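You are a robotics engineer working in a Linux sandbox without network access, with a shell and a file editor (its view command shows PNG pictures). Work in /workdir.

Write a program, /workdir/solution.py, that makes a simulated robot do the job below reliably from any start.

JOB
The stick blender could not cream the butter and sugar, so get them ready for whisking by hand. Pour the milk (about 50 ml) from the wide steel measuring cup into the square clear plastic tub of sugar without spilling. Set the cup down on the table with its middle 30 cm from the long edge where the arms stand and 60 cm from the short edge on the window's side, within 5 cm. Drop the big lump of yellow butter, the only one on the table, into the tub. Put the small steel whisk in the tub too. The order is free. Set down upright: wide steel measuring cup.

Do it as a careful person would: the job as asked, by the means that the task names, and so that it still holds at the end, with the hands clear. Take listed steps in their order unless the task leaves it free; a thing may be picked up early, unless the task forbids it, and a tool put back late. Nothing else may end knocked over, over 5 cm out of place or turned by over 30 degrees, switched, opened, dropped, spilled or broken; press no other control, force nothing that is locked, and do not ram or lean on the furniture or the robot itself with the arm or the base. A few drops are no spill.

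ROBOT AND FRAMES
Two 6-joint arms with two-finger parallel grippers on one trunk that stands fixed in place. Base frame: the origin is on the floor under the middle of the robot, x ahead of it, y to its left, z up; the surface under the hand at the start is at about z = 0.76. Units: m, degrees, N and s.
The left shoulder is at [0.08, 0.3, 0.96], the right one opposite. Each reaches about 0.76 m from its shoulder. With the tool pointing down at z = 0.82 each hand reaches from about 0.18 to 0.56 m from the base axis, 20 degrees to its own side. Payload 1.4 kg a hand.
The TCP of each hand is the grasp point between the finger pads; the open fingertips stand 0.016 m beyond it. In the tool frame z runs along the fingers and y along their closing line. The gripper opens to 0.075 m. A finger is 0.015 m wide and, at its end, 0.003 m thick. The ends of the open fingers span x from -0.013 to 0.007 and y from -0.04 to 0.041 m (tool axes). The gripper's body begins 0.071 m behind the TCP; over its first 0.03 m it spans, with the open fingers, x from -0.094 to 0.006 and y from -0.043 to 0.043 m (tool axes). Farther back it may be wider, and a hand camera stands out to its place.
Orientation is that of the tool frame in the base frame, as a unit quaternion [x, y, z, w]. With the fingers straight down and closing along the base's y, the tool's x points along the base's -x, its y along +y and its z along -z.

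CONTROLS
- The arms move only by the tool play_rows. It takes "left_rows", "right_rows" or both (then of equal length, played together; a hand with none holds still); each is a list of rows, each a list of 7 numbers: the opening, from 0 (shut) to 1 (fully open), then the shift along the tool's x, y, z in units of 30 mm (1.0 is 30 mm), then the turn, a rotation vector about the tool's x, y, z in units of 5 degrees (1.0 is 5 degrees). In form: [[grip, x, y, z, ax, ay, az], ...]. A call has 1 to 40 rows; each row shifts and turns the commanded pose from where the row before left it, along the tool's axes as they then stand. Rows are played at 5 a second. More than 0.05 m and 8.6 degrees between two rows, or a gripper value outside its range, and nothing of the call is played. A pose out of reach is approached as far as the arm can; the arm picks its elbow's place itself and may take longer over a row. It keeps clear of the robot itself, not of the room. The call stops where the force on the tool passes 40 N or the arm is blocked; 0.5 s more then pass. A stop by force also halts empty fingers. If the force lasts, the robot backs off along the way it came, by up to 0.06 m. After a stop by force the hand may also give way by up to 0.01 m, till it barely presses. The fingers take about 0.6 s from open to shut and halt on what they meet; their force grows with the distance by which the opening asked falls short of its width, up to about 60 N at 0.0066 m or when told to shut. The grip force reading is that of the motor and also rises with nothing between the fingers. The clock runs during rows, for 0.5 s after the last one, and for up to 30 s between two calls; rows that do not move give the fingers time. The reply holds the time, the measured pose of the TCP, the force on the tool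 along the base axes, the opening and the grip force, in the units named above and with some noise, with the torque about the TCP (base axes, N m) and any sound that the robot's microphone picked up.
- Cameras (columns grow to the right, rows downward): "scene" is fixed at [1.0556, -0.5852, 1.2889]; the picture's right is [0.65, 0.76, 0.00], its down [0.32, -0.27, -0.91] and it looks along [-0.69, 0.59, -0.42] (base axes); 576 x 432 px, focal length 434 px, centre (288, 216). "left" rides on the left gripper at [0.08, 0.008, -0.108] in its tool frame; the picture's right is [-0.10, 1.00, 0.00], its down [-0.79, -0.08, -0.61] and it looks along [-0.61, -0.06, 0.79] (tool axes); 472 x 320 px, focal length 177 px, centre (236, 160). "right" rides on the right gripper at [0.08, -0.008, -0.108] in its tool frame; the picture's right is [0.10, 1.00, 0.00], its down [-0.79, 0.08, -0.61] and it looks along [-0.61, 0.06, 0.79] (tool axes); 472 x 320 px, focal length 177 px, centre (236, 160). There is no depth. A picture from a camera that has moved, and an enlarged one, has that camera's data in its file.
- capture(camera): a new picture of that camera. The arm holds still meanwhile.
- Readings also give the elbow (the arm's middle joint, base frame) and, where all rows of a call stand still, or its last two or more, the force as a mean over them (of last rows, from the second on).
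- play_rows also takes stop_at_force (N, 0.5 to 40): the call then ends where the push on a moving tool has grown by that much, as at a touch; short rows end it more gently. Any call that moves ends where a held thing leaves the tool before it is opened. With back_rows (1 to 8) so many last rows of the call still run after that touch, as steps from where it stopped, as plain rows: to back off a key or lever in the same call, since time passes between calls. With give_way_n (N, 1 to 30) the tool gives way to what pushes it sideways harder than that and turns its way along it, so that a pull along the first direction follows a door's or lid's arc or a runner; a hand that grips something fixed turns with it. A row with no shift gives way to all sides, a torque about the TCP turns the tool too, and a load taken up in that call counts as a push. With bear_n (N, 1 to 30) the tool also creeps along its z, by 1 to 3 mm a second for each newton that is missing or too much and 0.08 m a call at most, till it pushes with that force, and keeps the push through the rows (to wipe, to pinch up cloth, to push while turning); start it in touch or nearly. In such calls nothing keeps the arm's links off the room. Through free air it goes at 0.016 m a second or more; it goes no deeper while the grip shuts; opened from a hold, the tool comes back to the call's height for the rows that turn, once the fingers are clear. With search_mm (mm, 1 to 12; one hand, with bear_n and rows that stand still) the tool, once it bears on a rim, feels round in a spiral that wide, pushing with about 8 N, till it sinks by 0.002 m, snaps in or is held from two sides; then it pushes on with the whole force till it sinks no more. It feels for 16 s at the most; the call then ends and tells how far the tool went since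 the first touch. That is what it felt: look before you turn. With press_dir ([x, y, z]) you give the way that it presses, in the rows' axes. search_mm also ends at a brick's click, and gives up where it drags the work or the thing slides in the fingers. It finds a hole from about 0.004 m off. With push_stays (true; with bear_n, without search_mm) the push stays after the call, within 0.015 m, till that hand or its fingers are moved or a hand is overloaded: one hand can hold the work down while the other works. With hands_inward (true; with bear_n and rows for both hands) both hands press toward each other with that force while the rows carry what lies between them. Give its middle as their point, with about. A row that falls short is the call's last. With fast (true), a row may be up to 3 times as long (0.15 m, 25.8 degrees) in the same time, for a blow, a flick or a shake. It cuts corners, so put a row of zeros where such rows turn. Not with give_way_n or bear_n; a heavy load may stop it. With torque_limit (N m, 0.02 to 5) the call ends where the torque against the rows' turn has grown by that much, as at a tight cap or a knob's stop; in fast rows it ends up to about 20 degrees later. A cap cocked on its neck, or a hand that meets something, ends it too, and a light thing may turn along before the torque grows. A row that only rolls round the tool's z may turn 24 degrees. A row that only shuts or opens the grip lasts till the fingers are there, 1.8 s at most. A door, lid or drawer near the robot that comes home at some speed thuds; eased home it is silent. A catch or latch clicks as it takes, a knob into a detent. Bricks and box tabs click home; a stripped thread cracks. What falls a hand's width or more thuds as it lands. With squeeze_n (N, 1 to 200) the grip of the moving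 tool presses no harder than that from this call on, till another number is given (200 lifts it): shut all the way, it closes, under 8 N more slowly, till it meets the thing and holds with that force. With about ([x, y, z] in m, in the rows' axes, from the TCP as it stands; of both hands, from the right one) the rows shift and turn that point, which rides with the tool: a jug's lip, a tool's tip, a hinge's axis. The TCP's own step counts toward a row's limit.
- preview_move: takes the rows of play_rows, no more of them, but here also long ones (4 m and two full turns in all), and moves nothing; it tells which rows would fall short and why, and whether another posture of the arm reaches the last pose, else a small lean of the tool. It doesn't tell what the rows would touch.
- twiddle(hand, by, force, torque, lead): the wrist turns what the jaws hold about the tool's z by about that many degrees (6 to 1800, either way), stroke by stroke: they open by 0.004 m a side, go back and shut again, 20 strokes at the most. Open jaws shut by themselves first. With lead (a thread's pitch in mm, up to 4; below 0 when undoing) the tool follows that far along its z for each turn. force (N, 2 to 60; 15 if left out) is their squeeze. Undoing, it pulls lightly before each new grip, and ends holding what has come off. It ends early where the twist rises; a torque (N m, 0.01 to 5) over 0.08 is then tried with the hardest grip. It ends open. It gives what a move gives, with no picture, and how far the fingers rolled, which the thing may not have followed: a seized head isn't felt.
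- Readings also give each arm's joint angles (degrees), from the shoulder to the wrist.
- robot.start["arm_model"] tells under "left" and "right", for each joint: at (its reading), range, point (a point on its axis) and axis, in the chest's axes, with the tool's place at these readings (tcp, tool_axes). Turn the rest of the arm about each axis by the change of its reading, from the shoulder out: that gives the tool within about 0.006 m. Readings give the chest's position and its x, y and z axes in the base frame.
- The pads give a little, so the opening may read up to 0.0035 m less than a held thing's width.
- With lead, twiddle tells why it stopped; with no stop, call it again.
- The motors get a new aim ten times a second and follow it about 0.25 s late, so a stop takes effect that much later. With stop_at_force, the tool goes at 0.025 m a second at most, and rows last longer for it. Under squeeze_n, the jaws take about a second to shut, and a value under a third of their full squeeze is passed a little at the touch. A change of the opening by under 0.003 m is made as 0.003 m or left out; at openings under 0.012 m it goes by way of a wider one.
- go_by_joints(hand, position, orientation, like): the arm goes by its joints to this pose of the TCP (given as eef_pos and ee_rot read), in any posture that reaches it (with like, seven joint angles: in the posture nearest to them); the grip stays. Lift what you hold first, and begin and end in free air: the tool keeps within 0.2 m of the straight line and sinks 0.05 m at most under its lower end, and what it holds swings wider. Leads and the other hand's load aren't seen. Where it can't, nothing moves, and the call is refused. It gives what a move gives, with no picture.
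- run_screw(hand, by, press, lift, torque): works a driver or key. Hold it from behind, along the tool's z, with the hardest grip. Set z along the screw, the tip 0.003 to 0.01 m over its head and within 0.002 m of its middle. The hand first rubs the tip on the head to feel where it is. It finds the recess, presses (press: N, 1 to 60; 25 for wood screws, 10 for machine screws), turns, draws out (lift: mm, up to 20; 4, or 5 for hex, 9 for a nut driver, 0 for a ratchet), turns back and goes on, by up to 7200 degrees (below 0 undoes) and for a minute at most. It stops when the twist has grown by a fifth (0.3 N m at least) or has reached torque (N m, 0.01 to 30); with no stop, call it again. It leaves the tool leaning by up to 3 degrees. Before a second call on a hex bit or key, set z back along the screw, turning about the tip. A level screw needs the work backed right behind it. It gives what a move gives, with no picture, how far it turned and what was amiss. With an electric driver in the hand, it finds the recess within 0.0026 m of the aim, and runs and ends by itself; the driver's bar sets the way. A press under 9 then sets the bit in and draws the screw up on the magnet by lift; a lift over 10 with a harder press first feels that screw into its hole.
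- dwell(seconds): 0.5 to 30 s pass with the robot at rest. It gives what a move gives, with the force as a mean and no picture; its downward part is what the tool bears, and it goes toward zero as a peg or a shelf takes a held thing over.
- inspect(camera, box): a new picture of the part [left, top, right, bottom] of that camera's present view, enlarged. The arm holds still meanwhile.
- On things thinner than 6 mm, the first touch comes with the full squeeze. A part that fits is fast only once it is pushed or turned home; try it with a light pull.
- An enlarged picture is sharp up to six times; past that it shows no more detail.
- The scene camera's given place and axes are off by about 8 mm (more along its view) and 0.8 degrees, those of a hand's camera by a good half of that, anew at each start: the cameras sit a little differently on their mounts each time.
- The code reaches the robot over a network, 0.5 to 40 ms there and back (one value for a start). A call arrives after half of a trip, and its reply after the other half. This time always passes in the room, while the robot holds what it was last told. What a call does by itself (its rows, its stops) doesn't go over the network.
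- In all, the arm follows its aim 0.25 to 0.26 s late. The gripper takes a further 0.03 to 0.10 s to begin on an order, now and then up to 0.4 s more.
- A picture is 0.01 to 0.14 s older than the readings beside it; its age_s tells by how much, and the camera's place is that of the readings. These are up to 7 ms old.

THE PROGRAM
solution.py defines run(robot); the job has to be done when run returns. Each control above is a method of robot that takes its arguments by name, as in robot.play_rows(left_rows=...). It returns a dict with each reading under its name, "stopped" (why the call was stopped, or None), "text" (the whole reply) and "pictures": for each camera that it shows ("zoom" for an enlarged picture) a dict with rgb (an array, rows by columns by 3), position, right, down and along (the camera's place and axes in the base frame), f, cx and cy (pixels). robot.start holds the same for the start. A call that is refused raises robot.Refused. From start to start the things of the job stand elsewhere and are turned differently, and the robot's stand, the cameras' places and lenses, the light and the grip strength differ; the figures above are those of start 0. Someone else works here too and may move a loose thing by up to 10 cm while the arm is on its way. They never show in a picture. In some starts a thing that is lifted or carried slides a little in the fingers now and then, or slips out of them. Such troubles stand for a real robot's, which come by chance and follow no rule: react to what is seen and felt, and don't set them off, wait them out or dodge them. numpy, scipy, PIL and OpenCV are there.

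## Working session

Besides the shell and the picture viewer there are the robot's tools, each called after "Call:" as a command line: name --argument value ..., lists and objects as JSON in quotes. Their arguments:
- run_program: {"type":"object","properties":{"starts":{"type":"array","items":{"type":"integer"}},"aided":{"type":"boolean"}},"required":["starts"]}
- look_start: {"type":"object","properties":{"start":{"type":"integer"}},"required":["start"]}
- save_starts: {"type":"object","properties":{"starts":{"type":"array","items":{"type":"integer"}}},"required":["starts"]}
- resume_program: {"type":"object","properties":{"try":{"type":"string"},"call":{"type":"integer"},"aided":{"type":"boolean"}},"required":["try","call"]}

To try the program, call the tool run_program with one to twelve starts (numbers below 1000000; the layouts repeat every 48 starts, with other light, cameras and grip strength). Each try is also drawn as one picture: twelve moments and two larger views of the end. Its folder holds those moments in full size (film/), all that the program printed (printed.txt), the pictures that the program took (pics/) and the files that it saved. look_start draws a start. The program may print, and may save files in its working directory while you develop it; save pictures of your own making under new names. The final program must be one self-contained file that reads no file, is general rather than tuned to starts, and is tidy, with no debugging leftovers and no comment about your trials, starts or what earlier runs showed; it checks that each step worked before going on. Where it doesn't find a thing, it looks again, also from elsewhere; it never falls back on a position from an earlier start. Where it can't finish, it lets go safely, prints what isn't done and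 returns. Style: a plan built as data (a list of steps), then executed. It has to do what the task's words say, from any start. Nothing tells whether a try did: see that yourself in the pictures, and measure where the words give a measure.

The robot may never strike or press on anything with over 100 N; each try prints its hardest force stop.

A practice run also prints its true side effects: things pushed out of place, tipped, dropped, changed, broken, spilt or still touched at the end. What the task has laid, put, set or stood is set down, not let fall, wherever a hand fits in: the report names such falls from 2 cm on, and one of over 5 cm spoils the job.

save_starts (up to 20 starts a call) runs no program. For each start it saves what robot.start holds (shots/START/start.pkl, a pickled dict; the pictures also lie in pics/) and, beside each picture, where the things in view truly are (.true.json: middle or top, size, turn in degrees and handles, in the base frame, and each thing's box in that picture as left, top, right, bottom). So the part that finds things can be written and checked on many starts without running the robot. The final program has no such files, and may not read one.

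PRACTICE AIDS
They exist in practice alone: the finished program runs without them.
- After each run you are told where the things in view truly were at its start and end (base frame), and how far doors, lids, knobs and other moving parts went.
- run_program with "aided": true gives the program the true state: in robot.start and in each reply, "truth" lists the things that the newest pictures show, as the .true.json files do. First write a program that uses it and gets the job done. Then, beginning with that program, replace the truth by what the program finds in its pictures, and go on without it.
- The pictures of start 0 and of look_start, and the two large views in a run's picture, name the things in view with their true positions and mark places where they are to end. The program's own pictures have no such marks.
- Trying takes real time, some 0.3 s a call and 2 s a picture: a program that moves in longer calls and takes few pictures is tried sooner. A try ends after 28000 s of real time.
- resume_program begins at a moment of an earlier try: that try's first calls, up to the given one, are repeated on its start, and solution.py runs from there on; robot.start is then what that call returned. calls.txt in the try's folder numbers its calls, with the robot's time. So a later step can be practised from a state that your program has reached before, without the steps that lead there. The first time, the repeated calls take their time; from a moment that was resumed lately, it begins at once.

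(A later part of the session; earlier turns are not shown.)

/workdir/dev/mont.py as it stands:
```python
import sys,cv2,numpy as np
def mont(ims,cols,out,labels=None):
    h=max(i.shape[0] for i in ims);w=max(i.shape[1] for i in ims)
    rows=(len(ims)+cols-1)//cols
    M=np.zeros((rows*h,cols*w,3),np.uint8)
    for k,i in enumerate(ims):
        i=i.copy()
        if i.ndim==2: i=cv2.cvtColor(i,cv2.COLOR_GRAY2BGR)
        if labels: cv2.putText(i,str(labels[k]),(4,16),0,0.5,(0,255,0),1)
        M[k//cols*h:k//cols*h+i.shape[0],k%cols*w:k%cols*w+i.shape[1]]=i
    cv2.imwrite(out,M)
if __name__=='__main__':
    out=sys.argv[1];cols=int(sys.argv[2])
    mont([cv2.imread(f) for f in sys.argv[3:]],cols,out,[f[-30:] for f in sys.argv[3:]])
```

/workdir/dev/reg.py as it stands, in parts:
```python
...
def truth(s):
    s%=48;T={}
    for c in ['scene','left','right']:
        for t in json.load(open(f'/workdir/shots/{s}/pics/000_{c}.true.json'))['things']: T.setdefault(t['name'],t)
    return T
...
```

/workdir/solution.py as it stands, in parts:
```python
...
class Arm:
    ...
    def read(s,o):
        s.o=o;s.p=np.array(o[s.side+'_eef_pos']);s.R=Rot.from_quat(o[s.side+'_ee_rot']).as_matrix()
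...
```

View /workdir/v/a.png

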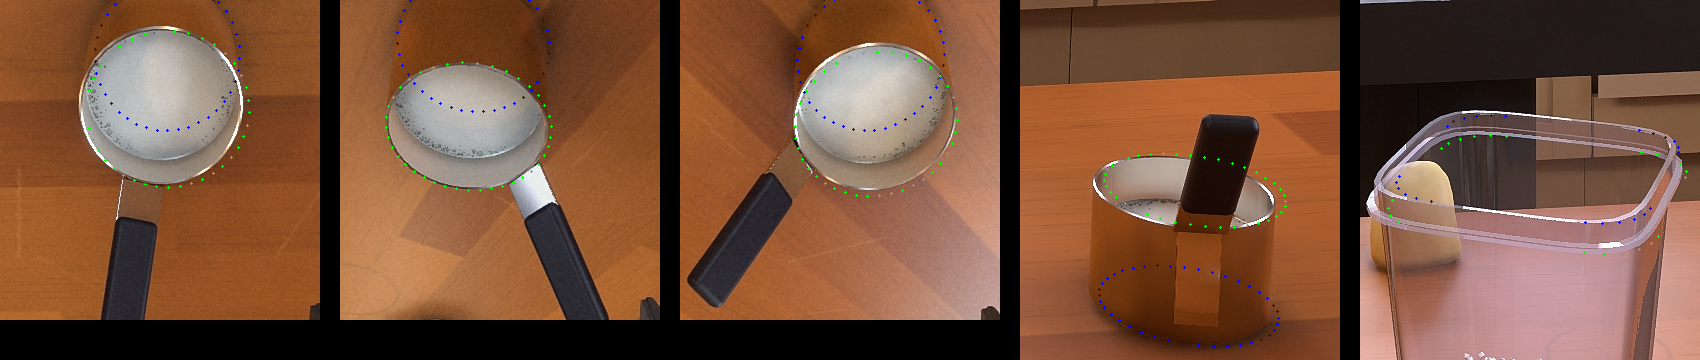

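```bash
cd /workdir
mkdir -p src; cat > src/a_geometry.py <<'E'
"""Butter, milk and whisk into the tub of sugar; the measuring cup onto its place.

Lengths are in metres, angles in degrees, poses are 4x4 matrices in the base frame.
"""
from collections import namedtuple

import cv2
import numpy as np
from scipy import ndimage
from scipy.optimize import least_squares, minimize
from scipy.spatial.transform import Rotation

TABLE = 0.76
SIDES = ("left", "right")
OTHER = {"left": "right", "right": "left"}
OUTWARD = {"left": 1.0, "right": -1.0}


class Trouble(Exception):
    """A step did not work out."""


# ---------------------------------------------------------------- poses

def shift(x=0.0, y=0.0, z=0.0):
    offset = np.stack(np.broadcast_arrays(x, y, z), -1)
    pose = np.zeros(offset.shape[:-1] + (4, 4)) + np.eye(4)
    pose[..., :3, 3] = offset
    return pose


def turn(axis, degrees):
    angle = np.radians(degrees)
    i, j = {"x": (1, 2), "y": (2, 0), "z": (0, 1)}[axis]
    pose = np.zeros(np.shape(angle) + (4, 4)) + np.eye(4)
    pose[..., i, i] = pose[..., j, j] = np.cos(angle)
    pose[..., j, i] = np.sin(angle)
    pose[..., i, j] = -np.sin(angle)
    return pose


def on_table(x, y, yaw=0.0):
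    return shift(x, y, TABLE) @ turn("z", yaw)


def place_of(pose):
    return pose[..., :3, 3]


def yaw_of(pose):
    return np.degrees(np.arctan2(pose[..., 1, 0], pose[..., 0, 0]))


def apply(pose, points):
    """Points (k, 3) in the frames of poses (..., 4, 4), as base points (..., k, 3)."""
    return np.asarray(points) @ np.swapaxes(pose[..., :3, :3], -1, -2) + pose[..., None, :3, 3]


def inverse(pose):
    return np.linalg.inv(pose)


def wrap(degrees, period=360.0):
    return (degrees + period / 2) % period - period / 2


def gap(a, b):
    """The distance and the angle between two poses."""
    angle = Rotation.from_matrix(a[:3, :3].T @ b[:3, :3]).magnitude()
    return np.linalg.norm(place_of(a) - place_of(b)), np.degrees(angle)


def between(a, b, fractions):
    """Poses on the straight way from a to b."""
    fractions = np.asarray(fractions, float)[:, None]
    spin = Rotation.from_matrix(a[:3, :3].T @ b[:3, :3]).as_rotvec()
    poses = shift(*(place_of(a) + fractions * (place_of(b) - place_of(a))).T)
    poses[:, :3, :3] = a[:3, :3] @ Rotation.from_rotvec(fractions * spin).as_matrix()
    return poses


def mesh(*axes):
    """All combinations of the values, one flat array for each axis."""
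    return [a.ravel() for a in np.meshgrid(*[np.asarray(a, float) for a in axes], indexing="ij")]


def pointing(azimuth, lean):
    """A tool that leans from straight down toward an azimuth, with its camera trailing."""
    return turn("z", azimuth) @ turn("y", 180.0 - np.asarray(lean))


# ---------------------------------------------------------------- the arms

JOINT_LOW = np.array([-140.0, -88.0, -88.0, -88.0, -88.0, -118.0])
JOINT_HIGH = np.array([140.0, 118.0, 85.0, 88.0, 88.0, 118.0])
SHOULDER_OUT, UPPER_ARM, FOREARM, FOREARM_UP, WRIST, HAND, HAND_CRANK = (
    0.02, 0.264, 0.245, 0.06, 0.074, 0.1663, 0.044)
FULL_OPENING = 0.075
CAMERA_IN_TOOL = np.array([0.08, 0.0, -0.108])


def arm_base(side):
    return np.array([0.06, 0.3 * OUTWARD[side], 0.96])


def arm_frames(side, joints):
    """The frames of the elbow, the forearm's end, the wrist and the tool."""
    q = np.moveaxis(np.asarray(joints, float), -1, 0)
    elbow = (shift(*arm_base(side)) @ turn("z", q[0]) @ shift(x=SHOULDER_OUT)
             @ turn("y", q[1]) @ shift(z=UPPER_ARM))
    forearm = elbow @ turn("y", q[2]) @ shift(FOREARM, 0, FOREARM_UP)
    wrist = forearm @ turn("y", q[3]) @ shift(x=WRIST)
    tool = wrist @ turn("z", q[4]) @ turn("x", q[5]) @ shift(HAND, 0, -HAND_CRANK) @ turn("y", 90)
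    return elbow, forearm, wrist, tool


def joints_for(side, tool):
    """The joint angles for tool poses, and by how many degrees they keep off their limits."""
    x, y, z = (tool[..., :3, k] for k in range(3))
    wrist = place_of(tool) - HAND * z - HAND_CRANK * x - arm_base(side)
    swing = np.arctan2(wrist[..., 1], wrist[..., 0])
    c, s = np.cos(swing), np.sin(swing)
    pitch = np.arctan2(-z[..., 2], c * z[..., 0] + s * z[..., 1])
    pitch = np.where(pitch < -np.pi / 2, pitch + 2 * np.pi, pitch)
    sideways = np.arcsin(np.clip(c * z[..., 1] - s * z[..., 0], -1, 1))
    up = np.stack([c * np.sin(pitch), s * np.sin(pitch), np.cos(pitch)], -1)
    roll = np.arctan2((up * y).sum(-1), -(up * x).sum(-1))
    out = np.hypot(wrist[..., 0], wrist[..., 1]) - SHOULDER_OUT - WRIST * np.cos(pitch)
    height = wrist[..., 2] + WRIST * np.sin(pitch)
    reach, lower = np.hypot(out, height), np.hypot(FOREARM, FOREARM_UP)
    bend = np.arccos(np.clip((reach**2 - UPPER_ARM**2 - lower**2) / (2 * UPPER_ARM * lower), -1, 1))
    shoulder = np.arctan2(out, height) - np.arctan2(lower * np.sin(bend), UPPER_ARM + lower * np.cos(bend))
    elbow = bend - np.arctan2(FOREARM, FOREARM_UP)
    joints = np.degrees(np.stack([swing, shoulder, elbow, pitch - shoulder - elbow, sideways, roll], -1))
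    stretch = np.degrees(bend) - 22 - 1000 * np.maximum(0, reach - UPPER_ARM - lower)
    spare = np.minimum(joints - JOINT_LOW, JOINT_HIGH - joints)
    spare[..., 4] -= 12
    return joints, np.minimum(spare.min(-1), stretch)


def hand_balls(opening):
    """The hand as balls (x, y, z, radius) in the tool frame; the first four are the finger ends."""
    finger = [(-0.003, 0.002, 0.009, 0.007), (-0.006, 0.003, -0.005, 0.010), (-0.004, 0.006, -0.022, 0.010),
              (-0.024, 0.006, -0.016, 0.010), (-0.006, 0.011, -0.043, 0.015), (-0.034, 0.011, -0.038, 0.015),
              (-0.060, 0.011, -0.044, 0.015), (-0.087, 0.011, -0.056, 0.015)]
    balls = [(x, sign * (opening / 2 + y), z, r) for x, y, z, r in finger for sign in (1, -1)]
    balls += [(x, y, -0.073, 0.02) for x in (-0.01, -0.045, -0.082) for y in (-0.028, 0.028)]
    balls += [(-0.044, 0, -0.11, 0.035), (-0.044, 0, -0.166, 0.04), (-0.085, 0, -0.1, 0.02),
              (0.087, 0, -0.117, 0.02), (0.02, 0, -0.12, 0.008), (0.05, 0, -0.12, 0.008)]
    return np.array(balls)


def arm_balls(side, joints, opening):
    """The centres (..., k, 3) and radii (k) of the balls that cover hand, wrist and forearm."""
    elbow, forearm, wrist, tool = arm_frames(side, joints)
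    hand = hand_balls(opening)
    links = [place_of(wrist @ shift(z=0.055))]
    links += [place_of(forearm) + f * (place_of(elbow) - place_of(forearm)) for f in (0, 0.3, 0.6, 1)]
    centres = np.concatenate([apply(tool, hand[:, :3]), np.stack(links, -2)], -2)
    return centres, np.r_[hand[:, 3], 0.043, 0.05, 0.04, 0.04, 0.055]


# ---------------------------------------------------------------- the things
# Each has its origin on the table. The cup's x runs toward its handle, the whisk's
# toward its wires and the butter's along its broad faces.

CUP_RADIUS, CUP_HEIGHT = 0.029, 0.040
SLEEVE_FOOT, SLEEVE_TOP = np.array([0.040, 0, 0.053]), np.array([0.067, 0, 0.095])
TUB_HALF, TUB_FOOT_HALF, TUB_CORNER, TUB_HEIGHT, SUGAR_HEIGHT = 0.0605, 0.046, 0.026, 0.142, 0.025
WHISK_END, WHISK_NECK, WHISK_BULB = (np.array(p) for p in (
    [-0.111, 0, 0.008], [-0.017, 0, 0.015], [0.085, 0, 0.023]))


def ball_chain(a, b, first, last, count):
    return np.linspace(np.r_[a, first], np.r_[b, last], count)


BALLS = {
    "cup": np.vstack([[(0.014 * np.cos(a), 0.014 * np.sin(a), z, 0.016)
                       for a in np.arange(6) * np.pi / 3 for z in (0.013, 0.028)],
                      ball_chain(SLEEVE_FOOT, SLEEVE_TOP, 0.008, 0.008, 4)]),
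    "butter": np.array([(-0.01, 0, 0.021, 0.023), (0.01, 0, 0.021, 0.023), (0, 0, 0.039, 0.021)]),
    "whisk": np.vstack([ball_chain(WHISK_END, WHISK_NECK, 0.008, 0.008, 6),
                        ball_chain(WHISK_NECK, WHISK_BULB, 0.005, 0.023, 6)[1:]]),
}


def tub_distance(tub, points):
    """From points to the tub's wall."""
    local = (points - place_of(tub)) @ tub[:3, :3]
    height = local[..., 2]
    half = np.interp(height, [0, TUB_HEIGHT - 0.015], [TUB_FOOT_HALF, TUB_HALF - 0.003])
    corner = np.abs(local[..., :2]) - (half - TUB_CORNER)[..., None]
    outside = np.linalg.norm(np.maximum(corner, 0), axis=-1) + np.minimum(corner.max(-1), 0) - TUB_CORNER
    return np.hypot(outside, np.maximum(0, height - TUB_HEIGHT)) - 0.003
E
cat > src/c_planning.py <<'E'


# ---------------------------------------------------------------- planning
# Poses are rated by their ease: 1 where joints and surroundings leave plenty of room,
# 0 where they leave none.

AMPLE_DEGREES, AMPLE_ROOM, ENOUGH = 20.0, 0.03, 0.2
OPENING = {"butter": 0.075, "cup": 0.05, "whisk": 0.045}
HELD_WIDTH = {"butter": 0.04, "cup": 0.014, "whisk": 0.014}
LIFT = {"butter": 0.08, "cup": 0.165, "whisk": 0.08}
SIGHT = {"butter": ((0, 0, 0.025), 0.25), "cup": ((0.015, 0, 0.045), 0.26), "whisk": ((-0.05, 0, 0.012), 0.27)}

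Grip = namedtuple("Grip", "side hold relay")


class Room:
    """What stands on the table, and how much room it leaves to the arms."""

    def __init__(self):
        self.things = {}
        self.clutter = None
        self.edge = None
        self.goal = None
        self.butter_in_tub = None

    def distance(self, points, skip=()):
        """From points to the nearest thing other than the table top."""
        nearest = np.hypot(np.maximum(0, points[..., 0] - 0.17), np.maximum(0, points[..., 2] - 0.9))
        if self.clutter is not None:
            nearest = np.minimum(nearest, self.clutter.distance(points))
        for name, pose in self.things.items():
            if name in skip:
                continue
            if name == "tub":
                nearest = np.minimum(nearest, tub_distance(pose, points))
                continue
            close = np.linalg.norm(points - place_of(pose), axis=-1) < 0.22
            offsets = points[close][:, None] - apply(pose, BALLS[name][:, :3])
            apart = (np.sqrt(np.einsum("ijk,ijk->ij", offsets, offsets)) - BALLS[name][:, 3]).min(-1)
            nearest[close] = np.minimum(nearest[close], apart)
        return nearest

    def ease(self, side, tools, opening, skip=(), load=None):
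        """The ease of tool poses; load holds the balls of a carried thing, in the tool frame."""
        joints, spare = joints_for(side, tools.reshape(-1, 4, 4))
        ease = np.minimum(spare / AMPLE_DEGREES, 1.0)
        usable = np.flatnonzero(ease > 0)
        for chunk in np.array_split(usable, len(usable) // 2000 + 1):
            centres, radii = arm_balls(side, joints[chunk], opening)
            over_table = (centres[..., 2] - TABLE - radii)[:, 4:].min(-1) + 0.008
            room = np.minimum((self.distance(centres, skip) - radii).min(-1), over_table)
            if load is not None:
                carried = apply(tools.reshape(-1, 4, 4)[chunk], load[:, :3])
                room = np.minimum(room, (self.distance(carried, skip) - load[:, 3]).min(-1) + 0.008)
            ease[chunk] = np.minimum(ease[chunk], room / AMPLE_ROOM)
        return ease.reshape(tools.shape[:-2])

    def way_ease(self, side, ways, opening, skip=(), load=None):
        """The least ease along each way (..., poses, 4, 4); a jump of the joints rules a way out."""
        joints, spare = joints_for(side, ways)
        ease = np.minimum(spare.min(-1) / AMPLE_DEGREES, 1.0)
        ease[np.abs(np.diff(joints, axis=-2)).max((-1, -2)) > 90] = -1.0
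        usable = ease > 0
        ease[usable] = self.ease(side, ways[usable], opening, skip, load).min(-1)
        return ease


def load_of(name, hold):
    """The balls of a held thing in the tool frame."""
    return np.c_[apply(inverse(hold), BALLS[name][:, :3]), BALLS[name][:, 3]]


def holds_for(name):
    """The ways to hold a thing: tool poses in its frame, and how well each is liked."""
    if name == "cup":
        lean, flip = mesh([-45, -30, -15, 0, 15, 30, 38, 45, 52, 60], [0, 180])
        middle = (SLEEVE_FOOT + SLEEVE_TOP) / 2
        holds = shift(*middle) @ pointing(180, lean) @ turn("z", flip) @ shift(0.006, 0, 0.004)
        return holds, 1 - np.abs(lean - 42) / 150
    if name == "whisk":
        lean, flip, roll = mesh([-40, -30, -20, -10, 0, 10, 20, 30, 40], [0, 180], [-24, -12, 0, 12, 24])
        holds = shift(-0.07, 0, 0.011) @ turn("x", roll) @ pointing(0, lean) @ turn("z", flip) @ shift(0.003, 0, -0.006)
        return holds, 1 - np.abs(lean) / 400 - np.abs(roll) / 100
    azimuth, lean, roll = mesh(np.arange(0, 360, 90), [-30, -15, 0, 15, 30, 40], [-15, 0, 15])
    holds = shift(z=0.024) @ turn("z", azimuth) @ turn("x", roll) @ pointing(0, lean) @ shift(x=0.005)
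    return holds, 1 - np.abs(lean) / 200 - np.abs(roll) / 100 - 0.25 * (azimuth % 180 > 0)


def look_pose(name, thing, hold):
    """The tool, turned as for the grasp, where its camera has the thing in clear view."""
    point, distance = SIGHT[name]
    in_tool = apply(inverse(hold), [point])[..., 0, :]
    wanted = CAMERA_IN_TOOL + distance * np.array([-np.sin(0.27), 0, np.cos(0.27)])
    return thing @ hold @ shift(*np.moveaxis(in_tool - wanted, -1, 0))


def grasp_ease(room, side, name, things, hold):
    """The ease of looking at, grasping and lifting a thing at each of its poses."""
    grasp, look = things @ hold, look_pose(name, things, hold)
    ways = np.stack([look, (look + grasp) / 2, grasp, shift(z=LIFT[name]) @ grasp], -3)
    return room.way_ease(side, ways, OPENING[name], skip=[name])


def pour_poses(tub, handle, lip, tilt):
    """The cup, tilted over the tub's middle at the rim's point that lies `lip` round from the handle."""
    clear = TUB_HEIGHT + 0.02 + CUP_HEIGHT * np.maximum(np.cos(np.radians(tilt)), 0)
    return (shift(*place_of(tub)) @ turn("z", handle + lip) @ shift(-0.012, 0, clear) @ turn("y", tilt)
            @ shift(-CUP_RADIUS, 0, -CUP_HEIGHT) @ turn("z", -lip))


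FULL_TILT = 115.0


def best_pour(room, side, hold):
    """(ease, handle azimuth, lip angle) of the easiest pour."""
    handle, lip = mesh(np.arange(0, 360, 8), [-130, -115, -100, -85, 85, 100, 115, 130])
    ways = pour_poses(room.things["tub"], handle[:, None], lip[:, None], np.linspace(0, FULL_TILT, 7)) @ hold
    ease = room.way_ease(side, ways, HELD_WIDTH["cup"], skip=["cup"])
    best = np.argmax(ease + joints_for(side, ways)[1].min(-1) / 400)
    return ease[best], handle[best], lip[best]


def best_stand(room, side, hold):
    """(ease, pose) for the cup at its goal, giving way a little to anything that stands there."""
    yaw, dx, dy = mesh(np.arange(0, 360, 10), [-0.02, 0, 0.02], [-0.02, 0, 0.02])
    stands = on_table(room.goal[0] + dx, room.goal[1] + dy, yaw) @ shift(x=-0.01)
    tools = stands @ hold
    ways = np.stack([shift(z=LIFT["cup"]) @ tools, tools, tools @ shift(z=-0.06)], -3)
    ease = room.way_ease(side, ways, OPENING["cup"], skip=["cup"], load=load_of("cup", hold))
    best = np.argmax(np.minimum(ease, 0.5) - 10 * np.hypot(dx, dy) + joints_for(side, ways)[1].min(-1) / 400)
    return ease[best], stands[best]


def best_drop(room, side, hold):
    """(ease, tool pose) for letting the butter go in the tub's mouth."""
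    tub = room.things["tub"]
    heading = np.degrees(np.arctan2(*(place_of(tub) - arm_base(side))[1::-1]))
    azimuth, lean, height = mesh(heading + np.array([-20, 0, 20]), np.arange(20, 90, 10), [-0.01, 0.01, 0.03])
    middle = apply(inverse(hold), [(0, 0, 0.026)])[0]
    tools = shift(*place_of(tub)) @ shift(z=TUB_HEIGHT + height) @ pointing(azimuth, lean) @ shift(*-middle)
    ways = np.stack([shift(z=0.06 - height) @ tools, tools], -3)
    ease = room.way_ease(side, ways, 0.055, skip=["butter"])
    best = np.argmax(np.minimum(ease, 0.5) - 2 * height - lean / 1000 - np.abs(azimuth - heading) / 1000)
    return ease[best], tools[best]


WHISK_RISE = 0.135


def best_insertion(room, side, hold):
    """(ease, tool pose) for the whisk with its wires on the sugar and its handle leaning to the rim."""
    tub = room.things["tub"]
    azimuth, lean, spin = mesh(np.arange(0, 360, 15), [14, 22, 28], np.arange(0, 360, 15))
    bulbs = shift(*place_of(tub)) @ turn("z", azimuth) @ shift(0.018, 0, SUGAR_HEIGHT + 0.023)
    tools = bulbs @ turn("y", 90 - lean) @ turn("x", spin) @ turn("y", 4.4) @ shift(*-WHISK_BULB) @ hold
    ways = np.stack([shift(z=WHISK_RISE) @ tools, tools, tools @ shift(z=-0.04)], -3)
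    ease = room.way_ease(side, ways, 0.035, skip=["whisk"])
    merit = np.minimum(ease, 0.7) - np.abs(lean - 22) / 100
    if room.butter_in_tub is not None:
        merit += 8 * np.linalg.norm(place_of(bulbs)[:, :2] - room.butter_in_tub[:2], axis=-1) * (ease > ENOUGH)
    best = np.argmax(merit + joints_for(side, ways)[1].min(-1) / 400)
    return ease[best], tools[best]


USES = {"pour": best_pour, "stand": best_stand, "drop": best_drop, "insert": best_insertion}


def free_spots(room, name):
    """Poses on the near part of the table where a thing can be set down to be grasped anew."""
    here = room.things[name]
    x, y, yaw = mesh(room.edge + np.array([0.08, 0.14, 0.2, 0.26]), np.arange(-0.36, 0.37, 0.08), np.arange(0, 360, 30))
    spots = np.concatenate([on_table(x, y, yaw), here @ turn("z", np.arange(30, 360, 30))])
    balls = BALLS[name]
    centres = apply(spots, balls[:, :3])
    apart = (room.distance(centres, skip=[name]) - balls[:, 3]).min(-1)
    return spots[(apart > 0.04) & ((centres[..., 0] - balls[:, 3]).min(-1) > room.edge + 0.03)]


def plan_grip(room, name, uses):
    """Which hand takes a thing how; relay is where to set it down first if no hold serves its uses."""
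    holds, liking = holds_for(name)
    options = [(side, hold, like) for side in SIDES for hold, like in zip(holds, liking)]
    here = room.things[name]
    liking = np.tile(liking, len(SIDES))
    now = np.concatenate([grasp_ease(room, side, name, here, holds) for side in SIDES])

    def use_ease(k):
        side, hold, _ = options[k]
        return min([USES[use](room, side, hold)[0] for use in uses])

    def merit(ease):
        return np.where(ease > ENOUGH, np.minimum(ease, 0.7), ease - 1)

    serves = np.array([use_ease(k) if now[k] > 0 else -1.0 for k in range(len(options))])
    direct = merit(np.minimum(now, serves)) + liking
    best = np.argmax(direct)
    if min(now[best], serves[best]) > 1.5 * ENOUGH:
        return Grip(*options[best][:2], None)

    spots = free_spots(room, name)
    finals = [k for k in np.flatnonzero(liking > 0.87) if (serves[k] if now[k] > 0 else use_ease(k)) > 1.5 * ENOUGH]
    firsts = np.flatnonzero(now > ENOUGH)
    at_spots = {k: grasp_ease(room, options[k][0], name, spots, options[k][1]) for k in {*finals, *firsts}}
    worth = np.max([merit(at_spots[k]) + liking[k] for k in finals] or [np.full(len(spots), -9.0)], axis=0)
    worth -= 0.6 * np.linalg.norm(place_of(spots) - place_of(here), axis=-1)
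    worth -= np.abs(wrap(yaw_of(spots) - yaw_of(here))) / 1500
    relays = [merit(np.minimum(now[k], at_spots[k])) + liking[k] + worth for k in firsts]
    if len(firsts) and np.max(relays) > 2:
        k, spot = np.unravel_index(np.argmax(relays), np.shape(relays))
        return Grip(*options[firsts[k]][:2], spots[spot])
    if direct[best] > 0.5:
        return Grip(*options[best][:2], None)
    raise Trouble(f"no hand can take the {name} where it is")
E
cat > dev/tplan.py <<'E'
import sys,time,json
sys.path.insert(0,'dev')
from reg import truth,corner
exec(open('src/a_geometry.py').read()+open('src/c_planning.py').read())
def world(s):
    T=truth(s);c=corner(T);r=Room();r.edge=c[0];r.goal=c[:2]+[0.3,-0.6]
    g=lambda n,dy:on_table(*T[n]['centre'][:2],T[n]['yaw']+dy)
    r.things=dict(cup=g('wide steel measuring cup',-90)@shift(x=-0.021),tub=g('clear plastic tub',0),butter=g('butter piece',90),whisk=g('small steel whisk',0))
    return r
def desc(r,n,g):
    z=g.hold[:3,2];e=grasp_ease(r,g.side,n,r.things[n][None],g.hold)[0]
    return f"{g.side[0]} lean{np.degrees(np.arcsin(z[0])):.0f}/{np.degrees(np.arcsin(z[1])):.0f} cam{'+' if g.hold[0,0]>0 else '-'} e{e:.1f}"
if __name__=='__main__':
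  for s in range(36):
    r=world(s);o=f'{s:2d}';t=time.time()
    for n,u in [('butter',['drop']),('cup',['pour','stand']),('whisk',['insert'])]:
        o+=f' | {n[0]}:'
        try:
            for i in range(3):
                g=plan_grip(r,n,u);o+=' '+desc(r,n,g)
                if g.relay is None: o+=' u'+','.join(f'{USES[k](r,g.side,g.hold)[0]:.1f}' for k in u);break
                o+=f' R({g.relay[0,3]:.2f},{g.relay[1,3]:.2f},{yaw_of(g.relay):.0f})';r.things[n]=g.relay
        except Trouble as e: o+=' FAIL'
        if n=='cup': r.things[n]=on_table(*r.goal,160)
        else: del r.things[n]
    print(o,f'{time.time()-t:.0f}s',flush=True)
E
python dev/tplan.py
```

```text
 0 | b: r lean-15/0 cam+ e0.7 u0.6 | c: l lean-38/0 cam+ e1.0 R(0.43,0.19,-135) r lean-60/0 cam+ e1.0 u0.5,1.0 | w: r lean40/9 cam- e0.8 u0.6 0s
 1 | b: r lean-15/0 cam- e0.8 u0.6 | c: l lean30/-0 cam- e0.7 R(0.37,0.04,-90) r lean-60/0 cam+ e1.0 u0.8,1.0 | w: r lean0/12 cam+ e0.5 u0.9 0s
 2 | b: r lean-15/0 cam+ e0.6 u0.9 | c: l lean15/-0 cam- e0.7 R(0.36,0.20,-90) r lean-60/0 cam+ e1.0 u0.4,0.5 | w: r lean-10/12 cam+ e0.9 u0.6 0s
 3 | b: r lean15/14 cam+ e0.7 u0.6 | c: FAIL | w: r lean0/12 cam+ e0.8 u0.8 0s
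 4 | b: r lean0/0 cam- e1.0 u0.6 | c: r lean-38/0 cam+ e0.7 R(0.35,0.18,-100) r lean-60/0 cam+ e1.0 u0.7,1.0 | w: r lean40/0 cam- e0.5 u0.4 0s
 5 | b: l lean-30/0 cam+ e0.9 u0.6 | c: r lean-60/0 cam+ e0.9 u0.6,1.0 | w: r lean-10/-24 cam+ e0.7 u0.8 0s
 6 | b: r lean-30/0 cam+ e0.9 u0.9 | c: l lean30/-0 cam- e1.0 R(0.42,0.20,-90) r lean-60/0 cam+ e1.0 u0.4,1.0 | w: r lean-30/0 cam+ e1.0 R(0.48,-0.28,180) r lean-10/0 cam+ e0.8 u0.8 1s
 7 | b: r lean-0/0 cam+ e0.9 u0.6 | c: l lean-15/0 cam+ e0.9 R(0.48,0.12,180) r lean-52/0 cam+ e0.7 u0.4,0.9 | w: r lean40/0 cam- e1.0 u0.7 0s
 8 | b: r lean0/0 cam- e1.0 u0.6 | c: l lean30/-0 cam- e1.0 R(0.42,0.12,-90) r lean-60/0 cam+ e0.8 u0.8,0.7 | w: r lean0/0 cam+ e0.9 u0.8 0s
 9 | b: r lean15/0 cam- e0.7 u0.6 | c: l lean-45/0 cam+ e0.7 R(0.37,0.00,103) l lean-60/0 cam+ e1.0 u0.4,1.0 | w: r lean0/0 cam+ e0.7 u0.9 1s
10 | b: r lean0/0 cam- e0.6 u0.6 | c: l lean-45/0 cam+ e1.0 R(0.31,0.04,90) l lean-60/0 cam+ e0.8 u0.4,1.0 | w: r lean-20/0 cam+ e0.9 R(0.49,-0.28,150) r lean-10/0 cam+ e0.8 u0.7 1s
11 | b: r lean0/0 cam- e1.0 u0.6 | c: l lean15/-0 cam- e0.5 R(0.31,0.12,-60) r lean-60/0 cam+ e0.8 u0.8,1.0 | w: r lean0/0 cam+ e1.0 u0.7 1s
12 | b: r lean0/0 cam- e0.6 u0.6 | c: FAIL | w: r lean-10/0 cam+ e0.6 u0.8 0s
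13 | b: l lean-15/0 cam+ e1.0 u0.8 | c: l lean-45/0 cam+ e1.0 R(0.54,0.12,180) r lean-60/0 cam+ e0.7 u0.7,0.5 | w: r lean0/0 cam+ e1.0 u0.8 0s
14 | b: r lean-0/0 cam+ e0.6 u0.7 | c: l lean15/-0 cam- e0.8 R(0.36,0.12,-90) r lean-60/0 cam+ e1.0 u0.8,1.0 | w: r lean-10/-24 cam+ e0.7 u0.8 0s
15 | b: r lean-0/0 cam+ e1.0 u0.6 | c: l lean30/-0 cam- e1.0 R(0.43,0.20,-90) r lean-60/0 cam+ e1.0 u0.7,1.0 | w: r lean10/0 cam+ e0.8 u1.0 1s
16 | b: r lean0/0 cam- e1.0 u0.6 | c: l lean-45/0 cam+ e1.0 R(0.47,-0.00,150) r lean-60/0 cam+ e0.5 u0.8,1.0 | w: r lean10/12 cam+ e0.7 u1.0 0s
17 | b: l lean15/0 cam- e1.0 u0.6 | c: l lean30/-0 cam- e1.0 R(0.42,0.20,-90) r lean-60/0 cam+ e1.0 u0.8,0.5 | w: r lean0/0 cam+ e1.0 u0.9 1s
18 | b: r lean0/0 cam- e0.6 u0.5 | c: l lean-60/0 cam+ e0.6 u0.5,1.0 | w: r lean10/12 cam+ e0.7 u1.0 0s
19 | b: r lean-0/0 cam+ e1.0 u0.6 | c: l lean30/-0 cam- e1.0 R(0.41,0.03,-79) r lean-60/0 cam+ e0.8 u0.8,1.0 | w: r lean0/0 cam+ e1.0 u0.7 1s
20 | b: l lean-0/-15 cam+ e0.7 u0.6 | c: l lean-60/0 cam+ e0.8 u0.7,1.0 | w: r lean-10/-24 cam+ e0.7 u0.8 0s
21 | b: r lean15/-0 cam+ e1.0 u0.6 | c: l lean30/-0 cam- e1.0 R(0.43,0.20,-90) r lean-60/0 cam+ e0.6 u0.6,1.0 | w: r lean-10/12 cam- e0.7 R(0.49,-0.28,-60) r lean0/0 cam+ e0.7 u0.9 1s
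22 | b: l lean-15/0 cam+ e1.0 u0.9 | c: l lean30/-0 cam- e1.0 R(0.43,0.20,-90) r lean-60/0 cam+ e1.0 u0.7,1.0 | w: r lean-10/0 cam+ e1.0 u0.8 0s
23 | b: r lean0/0 cam- e0.7 u0.6 | c: r lean-60/0 cam+ e1.0 u0.7,0.8 | w: r lean40/0 cam- e0.8 u0.6 0s
24 | b: r lean-0/0 cam+ e0.8 u0.6 | c: l lean45/-0 cam+ e0.4 R(0.47,0.12,-90) r lean-60/0 cam+ e1.0 u0.8,0.8 | w: r lean40/0 cam- e1.0 u0.6 0s
25 | b: r lean0/0 cam- e1.0 u0.6 | c: l lean-30/0 cam+ e0.7 R(0.48,0.12,180) r lean-52/0 cam+ e0.7 u0.5,1.0 | w: r lean40/0 cam- e1.0 u0.8 0s
26 | b: r lean-0/0 cam+ e0.8 u0.6 | c: l lean-45/0 cam+ e1.0 R(0.48,0.04,180) r lean-52/0 cam+ e0.8 u0.4,0.5 | w: r lean30/0 cam- e0.8 u0.5 0s
27 | b: r lean-15/0 cam+ e1.0 u0.6 | c: l lean30/-0 cam- e1.0 R(0.36,0.04,-93) r lean-60/0 cam+ e1.0 u0.6,1.0 | w: r lean0/0 cam+ e1.0 u0.8 1s
28 | b: r lean-0/0 cam+ e1.0 u0.7 | c: l lean30/-0 cam- e1.0 R(0.36,0.12,-90) r lean-60/0 cam+ e1.0 u0.8,0.9 | w: r lean0/12 cam- e0.6 R(0.54,-0.36,-30) r lean40/0 cam- e1.0 u0.8 1s
29 | b: r lean0/0 cam- e1.0 u0.6 | c: l lean-38/0 cam- e0.4 R(0.48,0.12,-150) r lean-60/0 cam+ e1.0 u0.8,0.5 | w: r lean30/21 cam- e0.3 u0.4 0s
30 | b: r lean15/-14 cam+ e0.4 u0.6 | c: l lean30/-0 cam- e1.0 R(0.41,0.12,-90) r lean-60/0 cam+ e1.0 u0.7,0.8 | w: r lean-10/0 cam+ e1.0 u0.7 0s
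31 | b: l lean-15/0 cam+ e1.0 u0.8 | c: l lean30/-0 cam- e1.0 R(0.42,0.12,-90) r lean-60/0 cam+ e0.8 u0.8,0.5 | w: r lean20/0 cam+ e0.7 u1.0 0s
32 | b: l lean-0/0 cam+ e0.8 u0.5 | c: l lean30/-0 cam+ e0.8 R(0.42,0.20,-90) r lean-60/0 cam+ e1.0 u0.7,0.5 | w: r lean40/0 cam- e1.0 u0.7 0s
33 | b: r lean15/0 cam- e0.8 u0.8 | c: l lean15/-0 cam- e0.7 R(0.36,0.20,-90) r lean-60/0 cam+ e0.9 u0.8,0.8 | w: r lean40/0 cam- e1.0 u0.8 0s
34 | b: r lean15/-0 cam+ e1.0 u0.8 | c: FAIL | w: r lean40/0 cam- e0.9 u0.8 0s
35 | b: l lean-15/-14 cam+ e0.8 u0.6 | c: l lean-0/0 cam+ e0.2 R(0.32,0.02,107) l lean-60/0 cam+ e0.8 u0.3,1.0 | w: r lean-10/0 cam- e0.7 R(0.36,-0.27,71) r lean0/0 cam+ e1.0 u0.8 1s
```

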